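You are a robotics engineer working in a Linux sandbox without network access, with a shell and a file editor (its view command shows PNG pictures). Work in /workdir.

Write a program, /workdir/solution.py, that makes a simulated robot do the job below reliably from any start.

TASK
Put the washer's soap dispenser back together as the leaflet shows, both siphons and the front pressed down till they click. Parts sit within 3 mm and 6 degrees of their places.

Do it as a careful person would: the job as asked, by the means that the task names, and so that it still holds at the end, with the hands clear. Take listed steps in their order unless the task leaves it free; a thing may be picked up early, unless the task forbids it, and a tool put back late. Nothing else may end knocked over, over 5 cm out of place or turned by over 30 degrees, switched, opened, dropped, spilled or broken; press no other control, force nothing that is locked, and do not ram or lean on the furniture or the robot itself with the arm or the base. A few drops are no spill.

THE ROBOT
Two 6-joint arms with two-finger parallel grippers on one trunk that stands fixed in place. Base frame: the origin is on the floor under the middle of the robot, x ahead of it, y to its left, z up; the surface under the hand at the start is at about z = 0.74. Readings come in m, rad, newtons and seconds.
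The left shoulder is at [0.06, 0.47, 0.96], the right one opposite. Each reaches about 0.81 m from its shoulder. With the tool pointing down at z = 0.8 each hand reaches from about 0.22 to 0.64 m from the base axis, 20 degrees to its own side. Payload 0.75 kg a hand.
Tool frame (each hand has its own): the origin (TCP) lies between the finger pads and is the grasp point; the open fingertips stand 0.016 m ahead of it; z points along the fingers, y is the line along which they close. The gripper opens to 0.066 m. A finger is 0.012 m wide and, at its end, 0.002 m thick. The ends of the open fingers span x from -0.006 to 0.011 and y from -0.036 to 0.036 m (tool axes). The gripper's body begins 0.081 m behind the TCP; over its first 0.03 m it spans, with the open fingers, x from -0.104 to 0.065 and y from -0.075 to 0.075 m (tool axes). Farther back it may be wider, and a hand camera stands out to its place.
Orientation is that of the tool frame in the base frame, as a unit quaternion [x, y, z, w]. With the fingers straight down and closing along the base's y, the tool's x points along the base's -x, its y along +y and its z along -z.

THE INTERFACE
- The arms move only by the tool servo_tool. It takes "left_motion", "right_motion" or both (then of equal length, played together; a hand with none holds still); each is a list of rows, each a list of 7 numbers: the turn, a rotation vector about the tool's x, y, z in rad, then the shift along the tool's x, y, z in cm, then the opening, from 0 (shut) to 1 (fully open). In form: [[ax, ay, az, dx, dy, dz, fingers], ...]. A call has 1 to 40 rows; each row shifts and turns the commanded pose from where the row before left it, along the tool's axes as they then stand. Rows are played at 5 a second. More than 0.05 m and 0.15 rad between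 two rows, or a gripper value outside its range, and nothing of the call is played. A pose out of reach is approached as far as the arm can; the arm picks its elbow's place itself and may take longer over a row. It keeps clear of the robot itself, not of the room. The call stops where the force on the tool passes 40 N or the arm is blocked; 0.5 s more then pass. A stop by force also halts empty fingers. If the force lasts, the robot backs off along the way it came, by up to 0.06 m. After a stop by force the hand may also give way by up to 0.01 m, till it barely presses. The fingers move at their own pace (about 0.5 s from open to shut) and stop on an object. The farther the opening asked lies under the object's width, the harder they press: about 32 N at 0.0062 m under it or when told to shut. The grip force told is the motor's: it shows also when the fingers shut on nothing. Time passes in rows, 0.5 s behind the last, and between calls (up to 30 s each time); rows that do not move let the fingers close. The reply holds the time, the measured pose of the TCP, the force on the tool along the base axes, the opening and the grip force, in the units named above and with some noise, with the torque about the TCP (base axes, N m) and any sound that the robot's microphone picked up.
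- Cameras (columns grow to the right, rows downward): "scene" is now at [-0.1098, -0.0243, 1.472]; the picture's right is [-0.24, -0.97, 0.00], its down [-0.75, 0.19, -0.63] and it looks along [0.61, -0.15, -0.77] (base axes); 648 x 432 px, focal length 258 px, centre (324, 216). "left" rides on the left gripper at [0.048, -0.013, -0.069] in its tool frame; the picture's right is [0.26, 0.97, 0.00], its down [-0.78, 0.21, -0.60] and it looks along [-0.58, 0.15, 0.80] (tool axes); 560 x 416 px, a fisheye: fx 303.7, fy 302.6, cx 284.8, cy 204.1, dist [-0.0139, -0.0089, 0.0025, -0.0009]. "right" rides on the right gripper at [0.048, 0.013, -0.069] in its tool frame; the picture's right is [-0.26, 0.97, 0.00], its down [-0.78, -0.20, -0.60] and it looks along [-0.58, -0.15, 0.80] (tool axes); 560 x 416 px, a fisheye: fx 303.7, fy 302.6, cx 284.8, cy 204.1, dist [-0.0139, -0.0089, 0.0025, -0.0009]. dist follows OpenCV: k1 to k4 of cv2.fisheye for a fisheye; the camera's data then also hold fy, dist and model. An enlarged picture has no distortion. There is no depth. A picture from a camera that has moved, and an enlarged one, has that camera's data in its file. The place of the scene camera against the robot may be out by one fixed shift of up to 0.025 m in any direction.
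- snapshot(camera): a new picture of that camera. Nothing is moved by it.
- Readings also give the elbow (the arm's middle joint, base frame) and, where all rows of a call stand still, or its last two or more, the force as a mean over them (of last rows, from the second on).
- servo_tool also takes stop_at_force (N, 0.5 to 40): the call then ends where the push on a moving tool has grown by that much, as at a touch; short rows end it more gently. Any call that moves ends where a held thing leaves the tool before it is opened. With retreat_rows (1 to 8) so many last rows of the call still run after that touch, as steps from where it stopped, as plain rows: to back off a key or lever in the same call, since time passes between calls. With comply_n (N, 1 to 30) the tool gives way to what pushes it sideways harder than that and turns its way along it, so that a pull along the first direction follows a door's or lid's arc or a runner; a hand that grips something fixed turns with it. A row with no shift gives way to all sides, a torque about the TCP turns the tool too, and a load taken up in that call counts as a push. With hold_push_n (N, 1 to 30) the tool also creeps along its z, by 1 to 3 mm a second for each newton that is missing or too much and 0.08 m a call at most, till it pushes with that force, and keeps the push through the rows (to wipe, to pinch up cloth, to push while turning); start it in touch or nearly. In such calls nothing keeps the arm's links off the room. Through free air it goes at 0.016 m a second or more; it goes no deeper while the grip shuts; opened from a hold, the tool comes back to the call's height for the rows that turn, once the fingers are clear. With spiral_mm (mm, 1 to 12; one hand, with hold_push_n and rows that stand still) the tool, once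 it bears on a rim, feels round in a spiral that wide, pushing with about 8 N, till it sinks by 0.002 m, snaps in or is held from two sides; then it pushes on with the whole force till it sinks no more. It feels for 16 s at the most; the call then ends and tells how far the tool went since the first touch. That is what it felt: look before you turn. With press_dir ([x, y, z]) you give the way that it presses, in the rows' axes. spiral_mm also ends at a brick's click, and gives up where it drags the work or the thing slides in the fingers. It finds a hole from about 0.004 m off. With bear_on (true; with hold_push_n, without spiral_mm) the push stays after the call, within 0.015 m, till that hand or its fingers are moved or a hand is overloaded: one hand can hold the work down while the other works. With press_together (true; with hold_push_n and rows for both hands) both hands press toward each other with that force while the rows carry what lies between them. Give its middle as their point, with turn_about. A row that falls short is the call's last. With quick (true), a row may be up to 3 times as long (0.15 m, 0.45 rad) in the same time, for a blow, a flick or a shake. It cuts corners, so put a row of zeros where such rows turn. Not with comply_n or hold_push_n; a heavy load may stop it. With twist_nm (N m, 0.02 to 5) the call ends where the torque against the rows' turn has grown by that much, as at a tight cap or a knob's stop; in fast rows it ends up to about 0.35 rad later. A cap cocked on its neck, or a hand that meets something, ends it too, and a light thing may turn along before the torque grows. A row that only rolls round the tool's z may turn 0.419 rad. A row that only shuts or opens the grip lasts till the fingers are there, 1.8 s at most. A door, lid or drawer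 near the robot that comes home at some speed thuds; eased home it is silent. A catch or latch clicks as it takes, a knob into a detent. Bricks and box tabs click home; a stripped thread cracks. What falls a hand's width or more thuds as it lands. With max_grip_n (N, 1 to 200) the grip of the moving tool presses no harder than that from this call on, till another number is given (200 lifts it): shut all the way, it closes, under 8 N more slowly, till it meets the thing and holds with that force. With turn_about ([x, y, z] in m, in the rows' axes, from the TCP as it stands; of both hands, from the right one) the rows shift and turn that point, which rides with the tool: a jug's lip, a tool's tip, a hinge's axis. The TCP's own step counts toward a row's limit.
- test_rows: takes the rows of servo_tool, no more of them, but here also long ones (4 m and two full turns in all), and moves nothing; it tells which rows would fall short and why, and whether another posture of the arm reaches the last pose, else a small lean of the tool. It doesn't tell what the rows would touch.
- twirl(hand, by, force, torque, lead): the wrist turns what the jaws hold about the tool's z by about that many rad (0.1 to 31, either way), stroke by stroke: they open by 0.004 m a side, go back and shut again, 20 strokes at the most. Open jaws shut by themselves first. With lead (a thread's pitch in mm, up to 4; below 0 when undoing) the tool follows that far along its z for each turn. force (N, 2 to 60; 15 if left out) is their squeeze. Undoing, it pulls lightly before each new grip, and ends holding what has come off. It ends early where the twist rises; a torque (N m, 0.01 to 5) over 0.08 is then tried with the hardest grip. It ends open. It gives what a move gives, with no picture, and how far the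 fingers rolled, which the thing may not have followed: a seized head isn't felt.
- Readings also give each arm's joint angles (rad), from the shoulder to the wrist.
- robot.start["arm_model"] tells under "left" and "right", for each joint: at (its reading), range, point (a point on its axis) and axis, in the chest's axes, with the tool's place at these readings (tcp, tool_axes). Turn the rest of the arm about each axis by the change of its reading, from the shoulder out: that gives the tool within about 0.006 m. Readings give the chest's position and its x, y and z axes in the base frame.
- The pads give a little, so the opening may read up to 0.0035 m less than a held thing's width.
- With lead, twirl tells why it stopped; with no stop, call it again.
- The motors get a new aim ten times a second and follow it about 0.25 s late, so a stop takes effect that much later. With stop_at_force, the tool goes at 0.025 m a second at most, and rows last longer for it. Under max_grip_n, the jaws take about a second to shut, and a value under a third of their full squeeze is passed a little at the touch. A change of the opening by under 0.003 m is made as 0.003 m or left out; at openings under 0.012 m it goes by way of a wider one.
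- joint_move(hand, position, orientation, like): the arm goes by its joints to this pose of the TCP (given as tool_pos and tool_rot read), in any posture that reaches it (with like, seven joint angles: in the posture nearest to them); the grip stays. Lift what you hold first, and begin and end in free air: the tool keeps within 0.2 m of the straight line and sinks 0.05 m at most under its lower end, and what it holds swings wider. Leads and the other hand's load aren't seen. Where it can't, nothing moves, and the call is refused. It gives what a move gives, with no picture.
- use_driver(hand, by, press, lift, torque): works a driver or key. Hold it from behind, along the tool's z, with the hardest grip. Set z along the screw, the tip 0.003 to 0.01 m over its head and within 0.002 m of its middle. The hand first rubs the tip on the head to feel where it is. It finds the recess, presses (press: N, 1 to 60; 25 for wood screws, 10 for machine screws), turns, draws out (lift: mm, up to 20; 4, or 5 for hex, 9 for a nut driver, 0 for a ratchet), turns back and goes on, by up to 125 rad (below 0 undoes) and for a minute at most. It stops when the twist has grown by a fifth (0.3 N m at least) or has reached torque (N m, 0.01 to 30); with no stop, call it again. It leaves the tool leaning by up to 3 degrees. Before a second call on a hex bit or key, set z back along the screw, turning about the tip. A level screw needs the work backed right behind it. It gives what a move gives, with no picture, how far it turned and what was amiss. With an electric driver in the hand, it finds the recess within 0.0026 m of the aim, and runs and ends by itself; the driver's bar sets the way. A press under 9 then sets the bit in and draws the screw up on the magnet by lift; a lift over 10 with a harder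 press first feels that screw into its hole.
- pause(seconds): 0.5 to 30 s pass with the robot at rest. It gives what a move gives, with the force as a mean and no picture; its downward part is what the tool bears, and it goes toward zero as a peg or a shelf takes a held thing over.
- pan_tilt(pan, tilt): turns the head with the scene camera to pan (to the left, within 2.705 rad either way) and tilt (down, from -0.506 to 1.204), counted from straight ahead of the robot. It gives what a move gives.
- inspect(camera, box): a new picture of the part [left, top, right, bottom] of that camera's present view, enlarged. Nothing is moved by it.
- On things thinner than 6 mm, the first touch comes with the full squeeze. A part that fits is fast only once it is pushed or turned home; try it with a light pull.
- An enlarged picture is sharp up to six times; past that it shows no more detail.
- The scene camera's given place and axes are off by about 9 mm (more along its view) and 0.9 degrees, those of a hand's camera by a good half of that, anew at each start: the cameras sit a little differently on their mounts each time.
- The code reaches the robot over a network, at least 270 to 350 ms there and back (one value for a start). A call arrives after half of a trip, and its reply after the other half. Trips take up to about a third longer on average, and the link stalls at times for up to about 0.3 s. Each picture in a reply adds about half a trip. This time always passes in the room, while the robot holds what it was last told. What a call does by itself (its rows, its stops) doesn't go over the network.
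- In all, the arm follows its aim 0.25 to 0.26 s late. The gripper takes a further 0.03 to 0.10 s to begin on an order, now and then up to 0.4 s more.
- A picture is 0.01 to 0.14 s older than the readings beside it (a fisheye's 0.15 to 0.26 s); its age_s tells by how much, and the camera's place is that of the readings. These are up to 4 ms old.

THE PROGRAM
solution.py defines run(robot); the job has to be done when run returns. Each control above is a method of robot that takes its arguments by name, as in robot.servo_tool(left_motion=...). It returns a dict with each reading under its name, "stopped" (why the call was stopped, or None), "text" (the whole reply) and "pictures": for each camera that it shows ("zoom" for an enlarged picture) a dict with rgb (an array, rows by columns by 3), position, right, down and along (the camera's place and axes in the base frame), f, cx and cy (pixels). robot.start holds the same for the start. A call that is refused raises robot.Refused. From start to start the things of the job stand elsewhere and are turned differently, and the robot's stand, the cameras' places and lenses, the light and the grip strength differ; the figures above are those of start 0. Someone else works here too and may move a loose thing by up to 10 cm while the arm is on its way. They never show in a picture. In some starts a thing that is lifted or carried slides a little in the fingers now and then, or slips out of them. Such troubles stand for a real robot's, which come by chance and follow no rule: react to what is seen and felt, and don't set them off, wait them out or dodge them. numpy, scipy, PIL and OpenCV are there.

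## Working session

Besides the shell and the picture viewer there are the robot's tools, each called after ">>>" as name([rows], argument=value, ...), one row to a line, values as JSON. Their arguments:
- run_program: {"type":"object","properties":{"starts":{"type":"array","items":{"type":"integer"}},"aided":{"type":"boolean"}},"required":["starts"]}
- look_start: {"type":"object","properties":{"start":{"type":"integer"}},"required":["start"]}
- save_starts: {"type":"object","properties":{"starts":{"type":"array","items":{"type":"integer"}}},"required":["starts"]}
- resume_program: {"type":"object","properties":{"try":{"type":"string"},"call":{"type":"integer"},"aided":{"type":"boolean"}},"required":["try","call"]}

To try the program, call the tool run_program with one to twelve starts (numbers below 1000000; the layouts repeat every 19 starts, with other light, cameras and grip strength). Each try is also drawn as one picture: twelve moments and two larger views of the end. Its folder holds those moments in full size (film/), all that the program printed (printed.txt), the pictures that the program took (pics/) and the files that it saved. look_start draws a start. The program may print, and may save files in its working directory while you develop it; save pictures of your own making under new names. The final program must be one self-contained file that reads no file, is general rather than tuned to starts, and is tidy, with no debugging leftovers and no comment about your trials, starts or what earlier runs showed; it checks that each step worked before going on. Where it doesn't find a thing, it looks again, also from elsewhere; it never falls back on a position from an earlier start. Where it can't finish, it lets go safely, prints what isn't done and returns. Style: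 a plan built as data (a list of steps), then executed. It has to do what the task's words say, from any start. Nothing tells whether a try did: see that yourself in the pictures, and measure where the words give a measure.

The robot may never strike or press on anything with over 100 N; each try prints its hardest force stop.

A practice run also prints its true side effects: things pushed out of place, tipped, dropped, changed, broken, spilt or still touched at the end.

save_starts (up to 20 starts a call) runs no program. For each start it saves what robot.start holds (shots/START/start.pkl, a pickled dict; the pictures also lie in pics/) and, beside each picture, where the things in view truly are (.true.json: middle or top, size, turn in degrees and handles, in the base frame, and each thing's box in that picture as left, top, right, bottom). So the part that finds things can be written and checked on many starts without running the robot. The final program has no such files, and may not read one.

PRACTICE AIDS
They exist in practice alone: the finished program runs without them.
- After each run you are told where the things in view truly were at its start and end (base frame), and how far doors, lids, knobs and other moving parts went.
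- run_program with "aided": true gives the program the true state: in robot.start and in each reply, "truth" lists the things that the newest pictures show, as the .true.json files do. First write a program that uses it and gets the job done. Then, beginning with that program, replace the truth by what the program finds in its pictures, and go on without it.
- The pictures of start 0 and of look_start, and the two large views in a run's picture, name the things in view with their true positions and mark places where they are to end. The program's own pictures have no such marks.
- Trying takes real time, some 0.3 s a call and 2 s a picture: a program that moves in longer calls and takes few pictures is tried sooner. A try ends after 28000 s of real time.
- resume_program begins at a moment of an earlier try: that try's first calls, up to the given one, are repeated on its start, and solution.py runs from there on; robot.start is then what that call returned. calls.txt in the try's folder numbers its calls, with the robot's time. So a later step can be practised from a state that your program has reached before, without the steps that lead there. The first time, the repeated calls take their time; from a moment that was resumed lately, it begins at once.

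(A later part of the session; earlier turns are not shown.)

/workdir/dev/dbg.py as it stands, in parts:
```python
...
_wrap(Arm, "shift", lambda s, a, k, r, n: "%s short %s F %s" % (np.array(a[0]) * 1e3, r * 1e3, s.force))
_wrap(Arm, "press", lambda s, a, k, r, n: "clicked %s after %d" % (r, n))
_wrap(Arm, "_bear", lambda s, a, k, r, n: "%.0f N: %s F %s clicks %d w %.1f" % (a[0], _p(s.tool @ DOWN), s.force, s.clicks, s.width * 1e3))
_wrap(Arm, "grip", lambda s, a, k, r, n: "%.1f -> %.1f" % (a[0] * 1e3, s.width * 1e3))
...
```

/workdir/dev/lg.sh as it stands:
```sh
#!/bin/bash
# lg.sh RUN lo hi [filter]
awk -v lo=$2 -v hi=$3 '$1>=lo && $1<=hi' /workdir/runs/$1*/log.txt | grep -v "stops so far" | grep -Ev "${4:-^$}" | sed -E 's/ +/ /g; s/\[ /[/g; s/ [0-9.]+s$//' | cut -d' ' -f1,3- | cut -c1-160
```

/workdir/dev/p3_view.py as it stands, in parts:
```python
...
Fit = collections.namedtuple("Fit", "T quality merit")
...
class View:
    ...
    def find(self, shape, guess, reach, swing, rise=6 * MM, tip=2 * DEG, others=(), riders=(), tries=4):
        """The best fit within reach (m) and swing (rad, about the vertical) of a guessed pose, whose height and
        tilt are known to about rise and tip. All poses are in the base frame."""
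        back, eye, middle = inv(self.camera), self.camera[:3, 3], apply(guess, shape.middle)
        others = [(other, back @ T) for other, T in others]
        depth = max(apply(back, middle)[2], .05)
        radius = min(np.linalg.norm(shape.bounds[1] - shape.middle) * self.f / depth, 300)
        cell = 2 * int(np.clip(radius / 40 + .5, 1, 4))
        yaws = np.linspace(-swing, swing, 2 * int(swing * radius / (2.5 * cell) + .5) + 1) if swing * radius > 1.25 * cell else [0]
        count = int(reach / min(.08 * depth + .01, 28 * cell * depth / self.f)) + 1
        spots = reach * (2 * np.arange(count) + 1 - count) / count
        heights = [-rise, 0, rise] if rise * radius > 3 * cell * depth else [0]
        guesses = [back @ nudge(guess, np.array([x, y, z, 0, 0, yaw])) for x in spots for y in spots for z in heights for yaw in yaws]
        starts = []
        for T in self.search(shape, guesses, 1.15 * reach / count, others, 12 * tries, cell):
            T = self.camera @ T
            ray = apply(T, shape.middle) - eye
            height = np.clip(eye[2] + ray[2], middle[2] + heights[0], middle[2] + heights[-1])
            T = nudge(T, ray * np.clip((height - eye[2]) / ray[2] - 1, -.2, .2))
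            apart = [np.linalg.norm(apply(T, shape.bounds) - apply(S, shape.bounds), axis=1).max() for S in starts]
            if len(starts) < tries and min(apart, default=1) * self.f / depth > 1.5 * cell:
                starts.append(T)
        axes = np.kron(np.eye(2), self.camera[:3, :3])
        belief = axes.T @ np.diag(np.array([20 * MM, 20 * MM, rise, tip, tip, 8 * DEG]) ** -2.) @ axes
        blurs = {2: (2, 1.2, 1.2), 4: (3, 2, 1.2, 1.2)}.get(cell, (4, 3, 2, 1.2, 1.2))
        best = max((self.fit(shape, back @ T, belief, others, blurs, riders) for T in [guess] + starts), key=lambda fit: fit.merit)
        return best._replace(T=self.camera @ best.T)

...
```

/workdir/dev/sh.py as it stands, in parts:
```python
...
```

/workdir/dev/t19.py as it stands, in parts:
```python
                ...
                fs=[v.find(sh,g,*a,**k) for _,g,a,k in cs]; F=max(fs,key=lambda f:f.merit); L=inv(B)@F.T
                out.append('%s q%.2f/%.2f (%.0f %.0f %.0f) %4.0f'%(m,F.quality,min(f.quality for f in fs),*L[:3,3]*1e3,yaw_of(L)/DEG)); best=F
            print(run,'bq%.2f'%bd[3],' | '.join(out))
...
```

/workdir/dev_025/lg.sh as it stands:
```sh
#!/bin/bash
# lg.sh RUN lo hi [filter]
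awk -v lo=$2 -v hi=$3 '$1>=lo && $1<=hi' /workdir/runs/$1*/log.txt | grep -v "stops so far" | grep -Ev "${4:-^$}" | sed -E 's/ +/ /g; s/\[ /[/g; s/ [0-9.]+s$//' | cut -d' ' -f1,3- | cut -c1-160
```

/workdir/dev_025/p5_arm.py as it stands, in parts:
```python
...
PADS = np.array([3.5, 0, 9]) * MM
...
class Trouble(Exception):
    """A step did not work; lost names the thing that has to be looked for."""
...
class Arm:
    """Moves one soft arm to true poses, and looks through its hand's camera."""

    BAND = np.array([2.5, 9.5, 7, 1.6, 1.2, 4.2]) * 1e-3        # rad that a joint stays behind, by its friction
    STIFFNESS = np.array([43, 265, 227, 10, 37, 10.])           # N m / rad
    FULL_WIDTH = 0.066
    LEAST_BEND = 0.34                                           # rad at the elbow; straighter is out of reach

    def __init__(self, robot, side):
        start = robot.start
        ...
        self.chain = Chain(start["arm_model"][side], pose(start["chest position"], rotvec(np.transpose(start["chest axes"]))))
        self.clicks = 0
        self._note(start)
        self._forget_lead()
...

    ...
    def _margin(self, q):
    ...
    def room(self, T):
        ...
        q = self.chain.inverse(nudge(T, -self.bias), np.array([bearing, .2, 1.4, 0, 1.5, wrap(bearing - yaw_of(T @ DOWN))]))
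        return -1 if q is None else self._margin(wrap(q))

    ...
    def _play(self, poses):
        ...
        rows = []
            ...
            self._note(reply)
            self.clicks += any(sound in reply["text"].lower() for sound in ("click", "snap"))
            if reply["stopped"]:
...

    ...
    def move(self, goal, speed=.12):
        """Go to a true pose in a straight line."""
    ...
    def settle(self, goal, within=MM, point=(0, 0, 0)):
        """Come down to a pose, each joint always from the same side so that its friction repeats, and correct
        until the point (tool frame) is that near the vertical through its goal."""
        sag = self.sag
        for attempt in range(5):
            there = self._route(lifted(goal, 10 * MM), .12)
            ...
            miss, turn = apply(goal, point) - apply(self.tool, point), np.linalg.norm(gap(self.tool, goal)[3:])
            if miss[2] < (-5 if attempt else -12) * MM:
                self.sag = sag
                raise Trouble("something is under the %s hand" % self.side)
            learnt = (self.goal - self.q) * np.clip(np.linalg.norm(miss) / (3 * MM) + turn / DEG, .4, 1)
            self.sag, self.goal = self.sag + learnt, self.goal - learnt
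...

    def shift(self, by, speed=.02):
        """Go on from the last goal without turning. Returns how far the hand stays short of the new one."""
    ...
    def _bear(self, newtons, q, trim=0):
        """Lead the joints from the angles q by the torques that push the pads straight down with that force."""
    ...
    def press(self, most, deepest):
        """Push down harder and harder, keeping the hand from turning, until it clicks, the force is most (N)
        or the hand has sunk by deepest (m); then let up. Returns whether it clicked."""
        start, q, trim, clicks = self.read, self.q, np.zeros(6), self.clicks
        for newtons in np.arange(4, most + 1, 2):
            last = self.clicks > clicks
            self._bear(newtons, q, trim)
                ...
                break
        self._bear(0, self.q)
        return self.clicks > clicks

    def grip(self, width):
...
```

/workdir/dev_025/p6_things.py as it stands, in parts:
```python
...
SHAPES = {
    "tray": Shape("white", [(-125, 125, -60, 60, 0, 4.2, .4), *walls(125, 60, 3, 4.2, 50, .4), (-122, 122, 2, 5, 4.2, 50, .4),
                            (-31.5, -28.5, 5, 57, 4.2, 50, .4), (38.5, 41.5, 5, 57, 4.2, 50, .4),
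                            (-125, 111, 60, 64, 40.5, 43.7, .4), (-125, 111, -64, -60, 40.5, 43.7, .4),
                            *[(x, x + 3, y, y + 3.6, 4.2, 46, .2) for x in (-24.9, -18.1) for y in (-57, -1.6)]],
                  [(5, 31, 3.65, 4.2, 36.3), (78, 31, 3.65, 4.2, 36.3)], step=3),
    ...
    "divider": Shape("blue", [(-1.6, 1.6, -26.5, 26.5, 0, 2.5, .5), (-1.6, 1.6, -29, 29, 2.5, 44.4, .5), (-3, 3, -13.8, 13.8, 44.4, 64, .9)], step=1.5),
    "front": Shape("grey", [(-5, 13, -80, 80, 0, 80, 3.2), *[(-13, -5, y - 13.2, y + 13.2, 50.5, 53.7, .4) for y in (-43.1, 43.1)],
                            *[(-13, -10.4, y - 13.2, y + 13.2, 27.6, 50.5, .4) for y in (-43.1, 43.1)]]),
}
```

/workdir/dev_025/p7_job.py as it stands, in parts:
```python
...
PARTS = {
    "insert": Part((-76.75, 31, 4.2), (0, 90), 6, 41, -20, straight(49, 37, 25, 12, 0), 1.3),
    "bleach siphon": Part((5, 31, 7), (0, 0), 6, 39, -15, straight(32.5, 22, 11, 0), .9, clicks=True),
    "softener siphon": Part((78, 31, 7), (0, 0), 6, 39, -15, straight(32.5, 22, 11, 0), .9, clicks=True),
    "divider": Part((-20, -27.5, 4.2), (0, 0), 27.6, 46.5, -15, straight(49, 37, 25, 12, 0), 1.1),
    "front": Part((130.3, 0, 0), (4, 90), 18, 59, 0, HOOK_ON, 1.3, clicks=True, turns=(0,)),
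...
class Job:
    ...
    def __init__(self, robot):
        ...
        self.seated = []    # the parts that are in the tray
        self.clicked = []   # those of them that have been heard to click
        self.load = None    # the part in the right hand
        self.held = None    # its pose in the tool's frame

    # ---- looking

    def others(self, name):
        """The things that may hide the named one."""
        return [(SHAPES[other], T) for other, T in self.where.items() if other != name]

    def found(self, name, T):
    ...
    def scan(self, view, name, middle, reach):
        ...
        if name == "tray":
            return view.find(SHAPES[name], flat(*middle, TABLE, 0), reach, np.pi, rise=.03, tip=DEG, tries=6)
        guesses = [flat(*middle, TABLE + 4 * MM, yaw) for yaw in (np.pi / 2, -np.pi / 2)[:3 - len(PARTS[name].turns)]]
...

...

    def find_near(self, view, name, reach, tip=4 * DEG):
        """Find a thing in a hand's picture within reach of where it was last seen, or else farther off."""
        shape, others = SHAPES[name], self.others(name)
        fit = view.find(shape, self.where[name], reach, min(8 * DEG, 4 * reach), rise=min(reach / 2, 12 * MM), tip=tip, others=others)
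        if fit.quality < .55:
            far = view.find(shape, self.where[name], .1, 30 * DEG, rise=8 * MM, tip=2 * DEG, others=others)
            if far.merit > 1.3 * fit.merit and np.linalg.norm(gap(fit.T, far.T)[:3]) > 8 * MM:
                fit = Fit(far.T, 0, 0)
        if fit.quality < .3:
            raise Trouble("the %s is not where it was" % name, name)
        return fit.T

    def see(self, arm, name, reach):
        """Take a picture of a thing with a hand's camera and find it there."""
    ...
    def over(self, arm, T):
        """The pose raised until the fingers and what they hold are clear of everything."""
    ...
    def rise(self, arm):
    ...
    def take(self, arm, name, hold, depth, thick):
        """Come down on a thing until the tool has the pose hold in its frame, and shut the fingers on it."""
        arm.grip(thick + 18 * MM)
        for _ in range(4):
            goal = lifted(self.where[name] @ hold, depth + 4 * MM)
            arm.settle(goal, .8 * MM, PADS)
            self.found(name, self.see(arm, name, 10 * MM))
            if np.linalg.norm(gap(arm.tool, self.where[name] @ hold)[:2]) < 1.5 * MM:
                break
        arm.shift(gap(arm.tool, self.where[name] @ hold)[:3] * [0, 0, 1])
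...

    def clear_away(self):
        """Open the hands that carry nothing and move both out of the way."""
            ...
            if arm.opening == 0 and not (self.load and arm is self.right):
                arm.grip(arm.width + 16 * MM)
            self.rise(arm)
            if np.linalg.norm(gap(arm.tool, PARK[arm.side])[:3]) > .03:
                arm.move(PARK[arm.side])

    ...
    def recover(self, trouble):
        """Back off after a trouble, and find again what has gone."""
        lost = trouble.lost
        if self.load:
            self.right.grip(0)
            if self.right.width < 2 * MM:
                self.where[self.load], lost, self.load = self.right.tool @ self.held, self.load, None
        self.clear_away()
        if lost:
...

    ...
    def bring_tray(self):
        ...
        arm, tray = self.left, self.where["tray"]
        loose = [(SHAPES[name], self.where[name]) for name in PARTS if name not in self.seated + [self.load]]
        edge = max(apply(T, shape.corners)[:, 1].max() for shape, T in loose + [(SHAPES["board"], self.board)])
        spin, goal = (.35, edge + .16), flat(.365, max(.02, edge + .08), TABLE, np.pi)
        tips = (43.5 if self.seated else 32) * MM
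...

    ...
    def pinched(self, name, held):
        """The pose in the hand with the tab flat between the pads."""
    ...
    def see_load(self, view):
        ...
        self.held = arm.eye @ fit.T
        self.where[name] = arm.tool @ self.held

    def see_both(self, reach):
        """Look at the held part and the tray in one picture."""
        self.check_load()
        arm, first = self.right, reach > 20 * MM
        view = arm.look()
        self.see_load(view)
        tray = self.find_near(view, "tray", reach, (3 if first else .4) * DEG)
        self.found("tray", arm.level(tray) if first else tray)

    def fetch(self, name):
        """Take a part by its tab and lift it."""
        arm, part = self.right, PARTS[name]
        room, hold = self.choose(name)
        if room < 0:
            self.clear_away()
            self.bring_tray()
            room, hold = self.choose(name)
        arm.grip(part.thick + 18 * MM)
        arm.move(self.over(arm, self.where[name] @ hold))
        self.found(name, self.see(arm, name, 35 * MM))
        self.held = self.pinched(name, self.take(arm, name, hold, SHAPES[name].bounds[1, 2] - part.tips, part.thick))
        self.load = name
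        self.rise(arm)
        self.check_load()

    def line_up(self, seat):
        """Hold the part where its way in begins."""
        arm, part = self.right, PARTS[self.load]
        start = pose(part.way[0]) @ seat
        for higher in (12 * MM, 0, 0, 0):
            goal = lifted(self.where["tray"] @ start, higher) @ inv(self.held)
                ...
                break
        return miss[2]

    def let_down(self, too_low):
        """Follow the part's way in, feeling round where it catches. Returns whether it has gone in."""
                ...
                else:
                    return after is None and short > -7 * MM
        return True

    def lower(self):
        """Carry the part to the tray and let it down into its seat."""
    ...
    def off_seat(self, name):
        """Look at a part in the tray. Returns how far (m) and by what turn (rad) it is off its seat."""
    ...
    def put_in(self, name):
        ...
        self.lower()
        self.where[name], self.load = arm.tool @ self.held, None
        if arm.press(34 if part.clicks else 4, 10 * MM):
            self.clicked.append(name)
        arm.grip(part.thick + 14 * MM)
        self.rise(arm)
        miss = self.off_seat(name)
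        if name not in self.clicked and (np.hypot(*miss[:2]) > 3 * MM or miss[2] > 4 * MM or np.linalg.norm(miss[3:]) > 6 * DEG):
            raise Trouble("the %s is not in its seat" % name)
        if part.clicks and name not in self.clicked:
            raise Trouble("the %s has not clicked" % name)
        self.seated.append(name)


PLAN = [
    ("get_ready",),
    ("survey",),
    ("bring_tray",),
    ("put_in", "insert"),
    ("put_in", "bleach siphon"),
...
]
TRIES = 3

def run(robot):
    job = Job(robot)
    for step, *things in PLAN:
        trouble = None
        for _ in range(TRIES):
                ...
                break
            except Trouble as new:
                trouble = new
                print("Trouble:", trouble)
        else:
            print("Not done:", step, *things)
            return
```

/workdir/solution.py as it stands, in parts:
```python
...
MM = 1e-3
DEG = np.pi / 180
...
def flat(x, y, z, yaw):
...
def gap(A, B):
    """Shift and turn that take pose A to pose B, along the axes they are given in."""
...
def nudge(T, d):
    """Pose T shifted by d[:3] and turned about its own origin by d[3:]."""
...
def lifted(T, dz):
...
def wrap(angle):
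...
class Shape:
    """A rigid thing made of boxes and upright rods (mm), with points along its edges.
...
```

```bash
cd /workdir; dev/lg.sh 025_start8 5 8; dev/lg.sh 025_start8 8 182 | grep -E "==|find (ins|ble|sof|div|fro)" | awk '/==/{c=0} c<3{print} {c++}'; cat runs/025_start8/printed.txt | head -20; grep -h -A12 '"front' shots/8/pics/*scene*.true.json 2>/dev/null | tr -d ' \n' | cut -c1-300
```

```text
 11 find_fingers True [43.3 -13. -58.7]
 11 find_fingers True [49.2 8.1 -64.7]
 11 == survey
 11 find tray q0.81 n1353 (422.3 99.1 712.0) yaw -76.2 tilt 0.6 d [2.3 -40.9 -28. ] mm [-0.3 -0.6 -76.2] deg
 11 find board q0.80 n405 (388.9 -298.1 737.2) yaw -89.7 tilt 0.3 d [-11.1 -28.1 -2.8] mm [0.3 -0.2 0.3] deg
 11 find insert q0.70 n457 (425.2 -106.2 742.1) yaw 107.0 tilt 5.5 d [25.2 23.8 -1.9] mm [-4.1 3.7 17. ] deg
 11 find bleach siphon q0.78 n232 (323.3 -264.9 746.9) yaw 60.8 tilt 0.8 d [-76.7 35.1 2.9] mm [-0.1 -0.8 -29.2] deg
 11 find softener siphon q0.83 n218 (412.4 -244.9 747.9) yaw 155.5 tilt 1.1 d [12.4 55.1 3.9] mm [-1. -0.5 65.5] deg
 11 find divider q0.73 n247 (391.6 -360.4 741.8) yaw 88.3 tilt 0.8 d [-8.4 -60.4 -2.2] mm [-0.8 0.1 -1.7] deg
 11 find front q0.84 n234 (389.0 -441.7 745.3) yaw 90.1 tilt 0.5 d [-11. -141.7 1.3] mm [-0.5 -0.2 0.1] deg
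 11 find front q0.74 n400 (388.0 -432.9 746.4) yaw -89.9 tilt 0.7 d [-12. -132.9 2.4] mm [-0.6 -0.3 0.1] deg
 11 == bring_tray
 11 find insert q0.70 n457 (425.2 -106.2 742.1) yaw 107.0 tilt 5.5 d [25.2 23.8 -1.9] mm [-4.1 3.7 17. ] deg
 11 find bleach siphon q0.78 n232 (323.3 -264.9 746.9) yaw 60.8 tilt 0.8 d [-76.7 35.1 2.9] mm [-0.1 -0.8 -29.2] deg
 11 find softener siphon q0.83 n218 (412.4 -244.9 747.9) yaw 155.5 tilt 1.1 d [12.4 55.1 3.9] mm [-1. -0.5 65.5] deg
 11 == bring_tray
 78 == put_in insert
 87 find insert q0.81 n434 (428.0 -85.3 743.4) yaw 104.2 tilt 4.0 d [2.8 20.9 1.3] mm [0.6 -2.4 -2.7] deg
 99 find insert q0.81 n409 (426.6 -86.7 743.4) yaw 103.9 tilt 4.4 d [-1.4 -1.3 0. ] mm [-0.5 -1.3 -0.3] deg
 164 == put_in bleach siphon
 172 find bleach siphon q0.81 n196 (330.0 -249.5 745.3) yaw 58.3 tilt 0.3 d [6.7 15.5 -1.5] mm [0.2 0.5 -2.5] deg
 184 find bleach siphon q0.76 n174 (328.8 -249.1 744.9) yaw 58.3 tilt 0.9 d [-1.2 0.4 -0.4] mm [0.4 -0.6 0.1] deg
105 == put_in softener siphon
109 find softener siphon q0.76 n263 (417.3 -233.6 743.6) yaw 153.1 tilt 2.5 d [4.9 11.3 -4.3] mm [-1.7 -0.1 -2.4] deg
114 find softener siphon q0.76 n210 (416.0 -230.7 743.4) yaw 153.1 tilt 1.8 d [-1.3 2.8 -0.2] mm [0.5 0.6 -0. ] deg
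143 == put_in divider
146 find divider q0.77 n208 (394.9 -344.3 742.3) yaw 88.0 tilt 2.8 d [3.3 16.1 0.6] mm [-1.3 -2. -0.3] deg
152 find divider q0.71 n209 (392.9 -342.9 742.5) yaw 88.4 tilt 2.5 d [-2. 1.4 0.1] mm [0.7 -0.2 0.4] deg
177 == put_in front
180 find front q0.58 n197 (351.9 -438.7 735.9) yaw -92.2 tilt 1.4 d [-36.1 -5.8 -10.5] mm [0.4 -1.1 -2.3] deg
Trouble: the right hand was stopped: stopped in row 11 (right hand): the force on the tool passed its limit at 44 N (the readings are from after the stop); the commanded pose is now the measured one
Trouble: the right hand was stopped: stopped in row 10 (right hand): the force on the tool passed its limit at 45 N (the readings are from after the stop); the commanded pose is now the measured one
Trouble: the right hand was stopped: stopped in row 9 (right hand): the force on the tool passed its limit at 44 N (the readings are from after the stop); the commanded pose is now the measured one
Not done: put_in front
```

```bash
cd /workdir/dev; sed -i "s/out.append('%s q%.2f\/%.2f (%.0f %.0f %.0f) %4.0f'%(m,F.quality,min(f.quality for f in fs),\*L\[:3,3\]\*1e3,yaw_of(L)\/DEG))/out.append('%s m%.1f\/%.1f %4.0f'%(m,F.merit,min(f.merit for f in fs),yaw_of(L)\/DEG))/" t19.py; python3 t19.py 023_start1 023_start2 023_start3 023_start4 024_start5 024_start6 024_start7 025_start8 025_start9 025_start10 025_start11 025_start12; cd ..; dev/lg.sh 025_start10 38 50; dev/lg.sh 025_start11 8 32; python3 dev/sh.py 025_start11 10-30 4 420
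```

```text
023_start1 bq0.77 old m11.6/10.5    0 | grey m8.9/7.6    0 | white m9.2/7.5    0
023_start2 bq0.74 old m11.0/10.5    0 | grey m8.3/7.6    0 | white m9.1/7.8    0
023_start3 bq0.81 old m10.6/10.3    0 | grey m8.0/7.1    0 | white m8.8/7.6    0
023_start4 bq0.88 old m11.6/10.1   -0 | grey m8.8/7.3    0 | white m9.1/7.9    0
024_start5 bq0.87 old m12.4/10.9    0 | grey m9.5/7.9    0 | white m9.8/8.2    0
024_start6 bq0.80 old m10.7/9.2   -0 | grey m8.2/6.7   -0 | white m6.9/6.2    0
024_start7 bq0.81 old m11.1/10.5    0 | grey m8.5/7.6    0 | white m9.3/7.9    0
025_start8 bq0.80 old m10.7/9.8   -0 | grey m8.2/7.1   -0 | white m8.3/7.9   -0
025_start9 bq0.87 old m11.8/10.8   -0 | grey m8.9/7.6   -0 | white m9.0/7.8   -0
025_start10 bq0.80 old m11.0/9.9   -0 | grey m8.4/7.1    0 | white m8.9/7.7    0
025_start11 bq0.81 old m12.1/10.5   -0 | grey m9.2/7.5   -0 | white m10.0/8.1   -0
025_start12 bq0.78 old m11.8/10.6    0 | grey m9.0/7.6   -0 | white m9.9/8.1    0
 111 shift [0. 0. -27.9] short [0.3 -0.3 -0.3] F [1. 0.5 2.4]
 111 find insert q0.82 n341 (458.8 -44.4 743.4) yaw 96.5 tilt 5.4 d [-0.3 -0.5 -0.2] mm [-0. -0. 0.] deg
 113 grip 0.0 -> 5.2
 118 move (456.9 -39.2 910.4) yaw 7.9 tilt 25.7 bend 1.05 miss [-0.6 0.6 -0.7] mm [-0.1 0.2 0.1] deg
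 124 move (431.9 -6.4 907.4) yaw 90.2 tilt 25.0 bend 1.09 miss [-2.5 1.5 -2.9] mm [-0.3 0. 0.4] deg
 124 fit insert q0.80 first 0.80 d [-1.1 -0.4 -0.4] mm [0.4 -0.8 0.2] deg
 124 find tray q0.82 n468 (367.2 85.9 736.1) yaw 177.3 tilt 0.6 d [12.6 11.3 -6.1] mm [0.3 0.1 -3. ] deg
 124 level bias [0.5 -0.4 0. ]
 124 see_both off seat [11. 57.2 105.3] mm [-0.1 0.3 3. ] deg pads [0.1 0.5 48.6] mm 
 127 move (443.3 51.5 906.2) yaw 87.5 tilt 25.0 bend 0.55 miss [2.1 -0.6 -4.6] mm [-0.4 0. 0.1] deg
 134 !! TROUBLE something is under the right hand
 134 == recover
 136 grip 0.0 -> 5.2
 138 move (444.8 53.3 906.4) yaw 87.5 tilt 25.1 bend 0.53 miss [0.6 1. -4.6] mm [-0.2 -0. 0.1] deg
 146 move (420.0 -380.0 1020.0) yaw 0.0 tilt 0.0 bend 1.65 miss [-0.5 0.1 -0.9] mm [0.8 0.2 0.1] deg
 146 == put_in insert
 154 move (440.9 1.6 906.2) yaw 87.5 tilt 25.0 bend 1.00 miss [0.6 -1.8 -3.5] mm [-0.3 0.1 0. ] deg
 11 find board q0.81 n361 (344.0 -232.5 736.1) yaw -89.0 tilt 0.1 d [-56. 37.5 -3.9] mm [0.1 0. 1. ] deg
 11 find insert q0.61 n476 (328.0 -130.9 736.2) yaw 12.8 tilt 4.3 d [-72. -0.9 -7.8] mm [-3.4 -3.3 -77.2] deg
 11 find bleach siphon q0.78 n276 (297.0 -217.1 746.2) yaw 91.1 tilt 0.6 d [-103. 82.9 2.2] mm [-0.1 -0.6 1.1] deg
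 11 find softener siphon q0.85 n303 (385.9 -216.2 744.2) yaw 90.8 tilt 0.6 d [-14.1 83.8 0.2] mm [-0.2 -0.6 0.8] deg
 11 find divider q0.72 n245 (345.8 -291.5 741.7) yaw 89.3 tilt 0.4 d [-54.2 8.5 -2.3] mm [-0.4 0. -0.7] deg
 11 find front q0.89 n234 (345.7 -372.9 743.8) yaw 90.9 tilt 0.2 d [-54.3 -72.9 -0.2] mm [-0.1 -0.1 0.9] deg
 11 find front q0.80 n400 (345.1 -364.8 743.9) yaw -89.1 tilt 0.3 d [-54.9 -64.8 -0.1] mm [-0.2 -0.2 0.9] deg
 11 == bring_tray
 22 move (344.5 202.2 864.0) yaw -64.7 tilt 0.0 bend 1.88 miss [0.1 1.2 -0.4] mm [-0.3 0.1 0.2] deg
 22 find tray q0.67 n925 (363.0 179.7 739.5) yaw 116.0 tilt 3.0 d [13.4 -19.9 -0.5] mm [-2.1 -2.1 0.7] deg
 22 level bias [2.1 2.1 -0.7]
 25 grip 21.0 -> 21.6
 35 settle x3 bend 1.90 miss [-0.6 -0.2 -0.5] mm [-0.1 -0. -0.2] deg
 35 find tray q0.57 n406 (358.0 184.1 738.5) yaw 115.3 tilt 0.2 d [-0.2 0. 0.4] mm [-0. 0.2 0. ] deg
 39 shift [0. 0. -21.] short [1. -0.4 0.3] F [0.9 0. 2.4]
 39 find tray q0.37 n290 (356.3 189.6 738.2) yaw 115.4 tilt 4.1 d [-1.7 5.5 -0.3] mm [1. -4.2 0.1] deg
 39 find tray q0.49 n424 (358.3 184.1 738.5) yaw 115.3 tilt 0.3 d [0.2 -0. 0. ] mm [0. 0.1 0. ] deg
 39 !! TROUBLE the left hand has not got round the tray
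 39 == recover
 46 move (352.5 186.8 864.0) yaw -64.8 tilt 0.1 bend 1.85 miss [-0.2 -0.3 -1.8] mm [0.1 0.1 -0. ] deg
 51 move (420.0 330.0 1020.0) yaw 0.0 tilt 0.0 bend 1.63 miss [-1.5 0.4 -1.8] mm [-0.3 0.6 -0.1] deg
 51 == bring_tray
 56 move (347.9 191.4 864.0) yaw -64.6 tilt 4.1 bend 1.91 miss [0.6 1.4 -0. ] mm [0.2 0. 0.1] deg
 56 find tray q0.52 n504 (354.7 188.0 739.6) yaw 114.6 tilt 2.4 d [-1.5 -1.6 1.4] mm [-3.3 3.2 -0.9] deg
 56 find tray q0.52 n503 (354.8 188.0 739.6) yaw 114.6 tilt 2.4 d [-1.5 -1.6 1.4] mm [-3.2 3.1 -0.9] deg
 56 level bias [4.4 2.9 0.1]
 61 grip 21.0 -> 21.6
 64 settle x1 bend 1.97 miss [0.1 0.3 -1.1] mm [0.3 -0. 0. ] deg
 64 find tray q0.54 n438 (357.9 187.5 738.2) yaw 116.2 tilt 2.6 d [4.9 -5.7 -1.3] mm [2.4 0.9 0.8] deg
 64 find tray q0.54 n438 (357.9 187.4 738.2) yaw 116.2 tilt 2.6 d [4.9 -5.7 -1.3] mm [2.4 0.9 0.8] deg
 77 settle x3 bend 1.89 miss [-0. -0.3 -0.1] mm [0.2 0.1 0.2] deg
 77 find tray q0.56 n410 (357.3 186.9 738.3) yaw 116.2 tilt 2.5 d [-0.6 -0.5 0. ] mm [-0.1 0.1 -0. ] deg
 81 shift [-0. -0. -22.] short [0.9 0.1 0.3] F [-0.1 -0.5 3.1]
 81 find tray q0.36 n310 (358.6 187.0 737.9) yaw 117.3 tilt 4.1 d [1.2 0.1 -0.4] mm [1.4 -2.9 1. ] deg
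 81 find tray q0.49 n382 (357.9 186.2 738.3) yaw 116.1 tilt 2.6 d [0.6 -0.8 0. ] mm [0.1 -0.1 -0. ] deg
 86 grip 0.0 -> 2.6
 88 move (353.1 187.5 794.2) yaw -63.7 tilt 2.8 bend 1.90 miss [-2.6 1.7 -3.7] mm [0.4 0.6 0.1] deg
```

View /tmp/a.jpg

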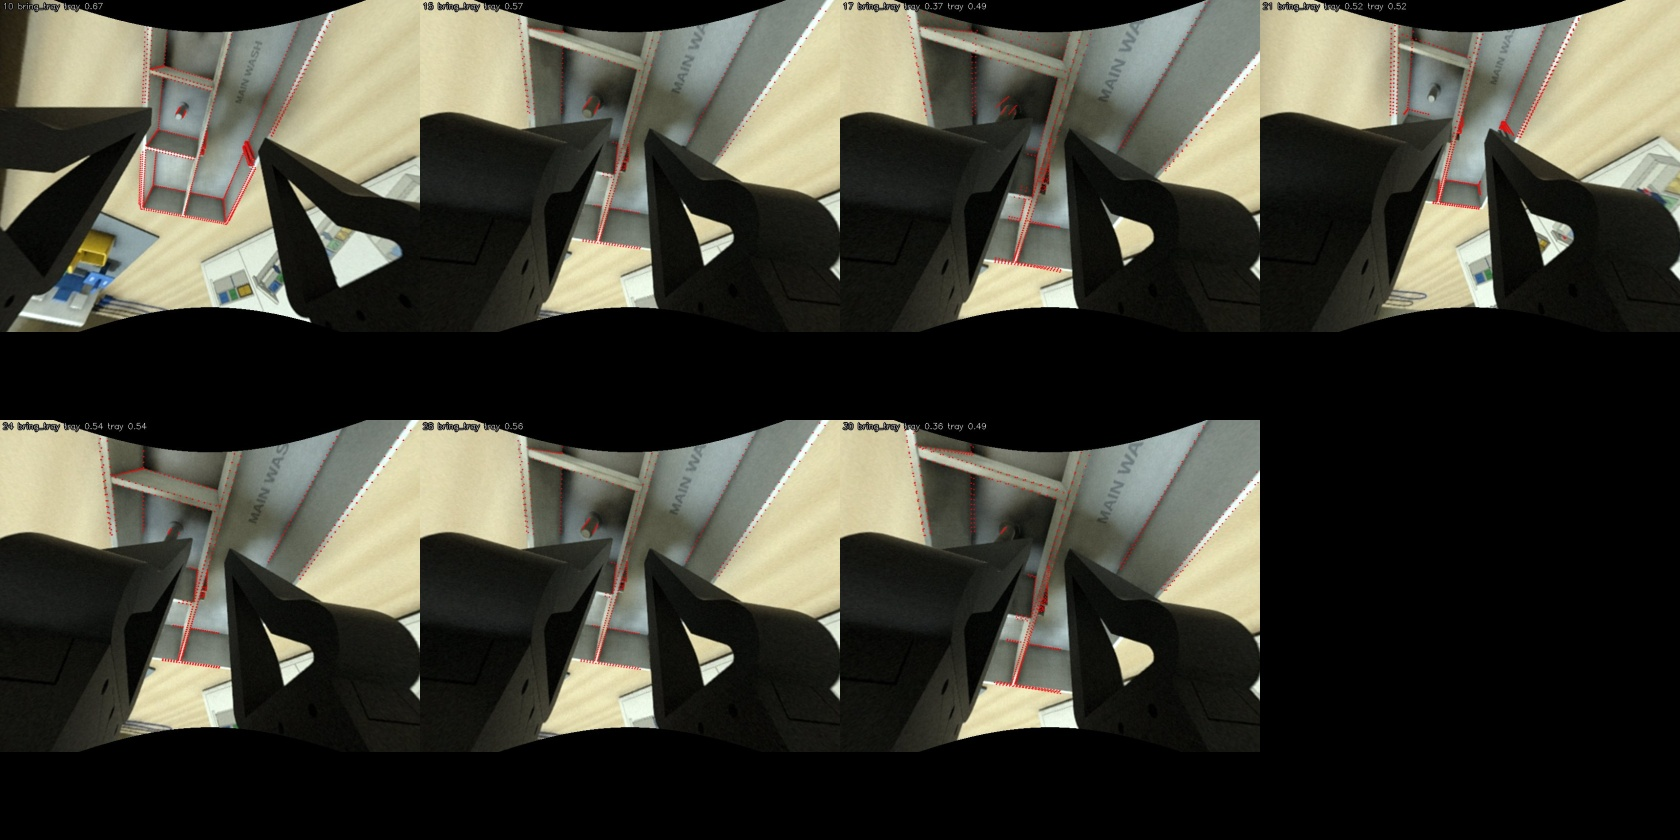

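```bash
cd /workdir/dev; python3 - <<'E'
def edit(f, *pairs):
    s=open(f).read()
    for a,b in pairs:
        assert s.count(a)==1,(f,a,s.count(a))
        s=s.replace(a,b)
    open(f,'w').write(s)
edit('p3_view.py',
("""        best = max((self.fit(shape, back @ T, belief, others, blurs, riders) for T in [guess] + starts), key=lambda fit: fit.merit)
""","""        trials = [(guess, (2, 1.2, 1.2))] * (cell > 2) + [(T, blurs) for T in [guess] + starts]
        best = max((self.fit(shape, back @ T, belief, others, blurs, riders) for T, blurs in trials), key=lambda fit: fit.merit)
"""))
edit('p6_things.py',
('''"front": Shape("grey",''','''"front": Shape("white",'''),
("""27.6, 50.5, .4) for y in (-43.1, 43.1)]]),""","""27.6, 50.5, .4) for y in (-43.1, 43.1)]], step=4, least=6),"""))
edit('p5_arm.py',
("""    LEAST_BEND = 0.34                                           # rad at the elbow; straighter is out of reach
""","""    LEAST_BEND = 0.34                                           # rad at the elbow; straighter is out of reach
    NEAREST = 0.21                                              # m from the base axis; nearer, the hand meets the trunk
"""),
("        self.clicks = 0\n","        self.clicked = False\n"),
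("return -1 if q is None else self._margin(wrap(q))","return -1 if q is None or np.hypot(*T[:2, 3]) < self.NEAREST else self._margin(wrap(q))"),
("self.clicks += any(","self.clicked |= any("),
("""        sag = self.sag
""","""        sag, high = self.sag, False
"""),
("""            if miss[2] < (-5 if attempt else -12) * MM:
                self.sag = sag
                raise Trouble("something is under the %s hand" % self.side)
""","""            if miss[2] < (-5 if high else -12) * MM:
                self.sag = sag
                raise Trouble("something is under the %s hand" % self.side)
            high = miss[2] < -5 * MM
"""),
("""or the hand has sunk by deepest (m); then let up. Returns whether it clicked.\"\"\"
        start, q, trim, clicks = self.read, self.q, np.zeros(6), self.clicks
""","""or the hand has sunk by deepest (m); then let up.\"\"\"
        start, q, trim = self.read, self.q, np.zeros(6)
"""),
("last = self.clicks > clicks","last = self.clicked"),
("""        self._bear(0, self.q)
        return self.clicks > clicks
""","""        self._bear(0, self.q)
"""))
edit('p7_job.py',
("""        self.clicked = []   # those of them that have been heard to click
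""",""),
("""        self.held = None    # its pose in the tool's frame
""","""        self.held = None    # its pose in the tool's frame
        self.picked = None  # the tool's pose, as read, where it was picked up
"""),
("""        return [(SHAPES[other], T) for other, T in self.where.items() if other != name]
""","""        return [(SHAPES[other], T) for other, T in self.where.items() if other not in [name] + self.seated * (name == "tray")]

    def riders(self, name):
        return [(SHAPES[part], PARTS[part].seat) for part in self.seated if name == "tray"]

    def loose(self):
        return [name for name in PARTS if name not in self.seated + [self.load]]
"""),
("rise=.03, tip=DEG, tries=6)","rise=.03, tip=DEG, riders=self.riders(name), tries=6)"),
("""    def find_near(self, view, name, reach, tip=4 * DEG):
        \"\"\"Find a thing in a hand's picture within reach of where it was last seen, or else farther off.\"\"\"
        shape, others = SHAPES[name], self.others(name)
        fit = view.find(shape, self.where[name], reach, min(8 * DEG, 4 * reach), rise=min(reach / 2, 12 * MM), tip=tip, others=others)
        if fit.quality < .55:
            far = view.find(shape, self.where[name], .1, 30 * DEG, rise=8 * MM, tip=2 * DEG, others=others)
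            if far.merit > 1.3 * fit.merit and np.linalg.norm(gap(fit.T, far.T)[:3]) > 8 * MM:
                fit = Fit(far.T, 0, 0)
        if fit.quality < .3:
            raise Trouble("the %s is not where it was" % name, name)
        return fit.T
""","""    def find_near(self, view, name, reach, tip=None):
        \"\"\"Find a thing in a hand's picture within reach of where it was last seen, unless it shows better farther off.\"\"\"
        shape, guess, beside = SHAPES[name], self.where[name], dict(others=self.others(name), riders=self.riders(name))
        fit = view.find(shape, guess, reach, min(8 * DEG, 4 * reach), min(reach / 2, 12 * MM), tip or min(4 * DEG, 2.6 * reach), **beside)
        moved = fit.quality < (.45 if name == "front" else .3)
        if fit.quality < .55 and not moved:
            far = view.find(shape, guess, .1, 30 * DEG, 8 * MM, 2 * DEG, **beside)
            moved = far.merit > 1.3 * fit.merit and np.linalg.norm(gap(fit.T, far.T)[:3]) > 8 * MM
        if moved:
            raise Trouble("the %s is not where it was" % name, name)
        return fit.T
"""),
("""        arm.grip(thick + 18 * MM)
        for _ in range(4):
            goal = lifted(self.where[name] @ hold, depth + 4 * MM)
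            arm.settle(goal, .8 * MM, PADS)
""","""        arm.grip(thick + 18 * MM)
        for _ in range(4):
            try:
                arm.settle(lifted(self.where[name] @ hold, depth + 4 * MM), .8 * MM, PADS)
            except Trouble as trouble:
                raise Trouble(str(trouble), name)
"""),
("""        loose = [(SHAPES[name], self.where[name]) for name in PARTS if name not in self.seated + [self.load]]
""","""        loose = [(SHAPES[name], self.where[name]) for name in self.loose()]
"""),
("flat(.365, max(.02, edge + .08)","flat(.372, max(.02, edge + .08)"),
("""        self.found(name, self.see(arm, name, 35 * MM))
        self.held = self.pinched(name, self.take(arm, name, hold, SHAPES[name].bounds[1, 2] - part.tips, part.thick))
        self.load = name
""","""        seen = self.see(arm, name, 35 * MM)
        self.align_head(gap(self.where[name], seen)[:3] * [1, 1, 0])
        self.found(name, seen)
        self.held = self.pinched(name, self.take(arm, name, hold, SHAPES[name].bounds[1, 2] - part.tips, part.thick))
        self.load, self.picked, arm.clicked = name, arm.read, False
"""),
("""    def find_near(self""","""    def align_head(self, offset):
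        \"\"\"The hand has found a part that far from where the scene camera put it: the same goes for the others.\"\"\"
        if np.linalg.norm(offset) < 28 * MM:
            self.head.shift = self.head.shift + offset
            self.where.update({name: nudge(self.where[name], offset) for name in self.loose()})

    def find_near(self"""),
("""        for higher in (12 * MM, 0, 0, 0):""","""        for higher in (12 * MM, 0, 0, 0, 0):"""),
("""                break
        return miss[2]
""","""                break
        if np.hypot(*miss[:2]) > 4 * MM:
            raise Trouble("the %s does not line up with its seat" % self.load)
        return miss[2]
"""),
("""                    return after is None and short > -7 * MM
""","""                    return arm.clicked or after is None and short > -7 * MM
"""),
("""        self.found(name, self.see(arm, name, 10 * MM))
        return min(""","""        self.found(name, self.see(arm, name, 14 * MM))
        return min("""),
("""        self.where[name], self.load = arm.tool @ self.held, None
        if arm.press(34 if part.clicks else 4, 10 * MM):
            self.clicked.append(name)
        arm.grip(part.thick + 14 * MM)
        self.rise(arm)
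        miss = self.off_seat(name)
        if name not in self.clicked and (np.hypot(*miss[:2]) > 3 * MM or miss[2] > 4 * MM or np.linalg.norm(miss[3:]) > 6 * DEG):
            raise Trouble("the %s is not in its seat" % name)
        if part.clicks and name not in self.clicked:
            raise Trouble("the %s has not clicked" % name)
        self.seated.append(name)
""","""        self.where[name] = arm.tool @ self.held
        arm.press(34 if part.clicks else 4, 10 * MM)
        if part.clicks and not arm.clicked:
            raise Trouble("the %s has not clicked" % name)
        self.let_go(arm)
        if not part.clicks:
            miss = self.off_seat(name)
            if np.hypot(*miss[:2]) > 5 * MM or miss[2] > 4 * MM or np.linalg.norm(miss[3:]) > 6 * DEG:
                raise Trouble("the %s is not in its seat" % name)
        self.seated.append(name)
        self.found("tray", self.where["tray"])

    def put_back(self):
        \"\"\"Set the part in the hand down where it was picked up.\"\"\"
        arm = self.right
        goal = nudge(self.picked, arm.bias)
        arm.move(self.over(arm, goal))
        arm.settle(lifted(goal, 40 * MM))
        for _ in range(8):
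            if arm.shift([0, 0, -5 * MM])[2] < -3 * MM:
                break
        self.let_go(arm)

    def give_up(self):
        \"\"\"Leave the hands empty and clear.\"\"\"
        for action in [self.clear_away] + [self.put_back, self.clear_away] * bool(self.load):
            try:
                action()
            except Trouble as trouble:
                print("While letting go:", trouble)
"""),
("""        arm, part = self.right, PARTS[name]
        if self.load is None:
            self.fetch(name)
        self.lower()
""","""        arm, part = self.right, PARTS[name]
        if name in self.seated:
            return
        if self.load is None:
            self.fetch(name)
        self.lower()
"""),
("""    def clear_away(self):""","""    def let_go(self, arm):
        arm.grip(arm.width + 15 * MM)
        if arm is self.right:
            self.load = None
        self.rise(arm)

    def clear_away(self):"""),
("""                arm.grip(arm.width + 16 * MM)
            self.rise(arm)
""","""                self.let_go(arm)
            self.rise(arm)
"""),
("""        lost = trouble.lost
        if self.load:
""","""        lost = trouble.lost
        if self.load and self.right.clicked and PARTS[self.load].clicks:
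            self.seated.append(self.load)
            self.load = None
        if self.load:
"""),
("TRIES = 3","TRIES = 5"),
("""    for step, *things in PLAN:
""","""    for number, (step, *things) in enumerate(PLAN):
"""),
("""            except Trouble as new:
                trouble = new
                print("Trouble:", trouble)
        else:
            print("Not done:", step, *things)
            return""","""            except (Trouble, robot.Refused) as new:
                trouble = new if isinstance(new, Trouble) else Trouble(str(new))
                print("Trouble:", trouble)
        else:
            job.give_up()
            print("Not done:", "; ".join(" ".join(left) for left in PLAN[number:]))
            return
    print("The dispenser is put together.")"""),
)
edit('dbg.py',
('''"clicked %s after %d" % (r, n)''','''"clicked %s after %d" % (s.clicked, n)'''),
("s.force, s.clicks, s.width","s.force, s.clicked, s.width"))
E
python3 mk.py; python3 -c "import ast;ast.parse(open('/workdir/solution.py').read())"; python3 -m pyflakes ../solution.py 2>/dev/null | head
```

```text
(no output)
```

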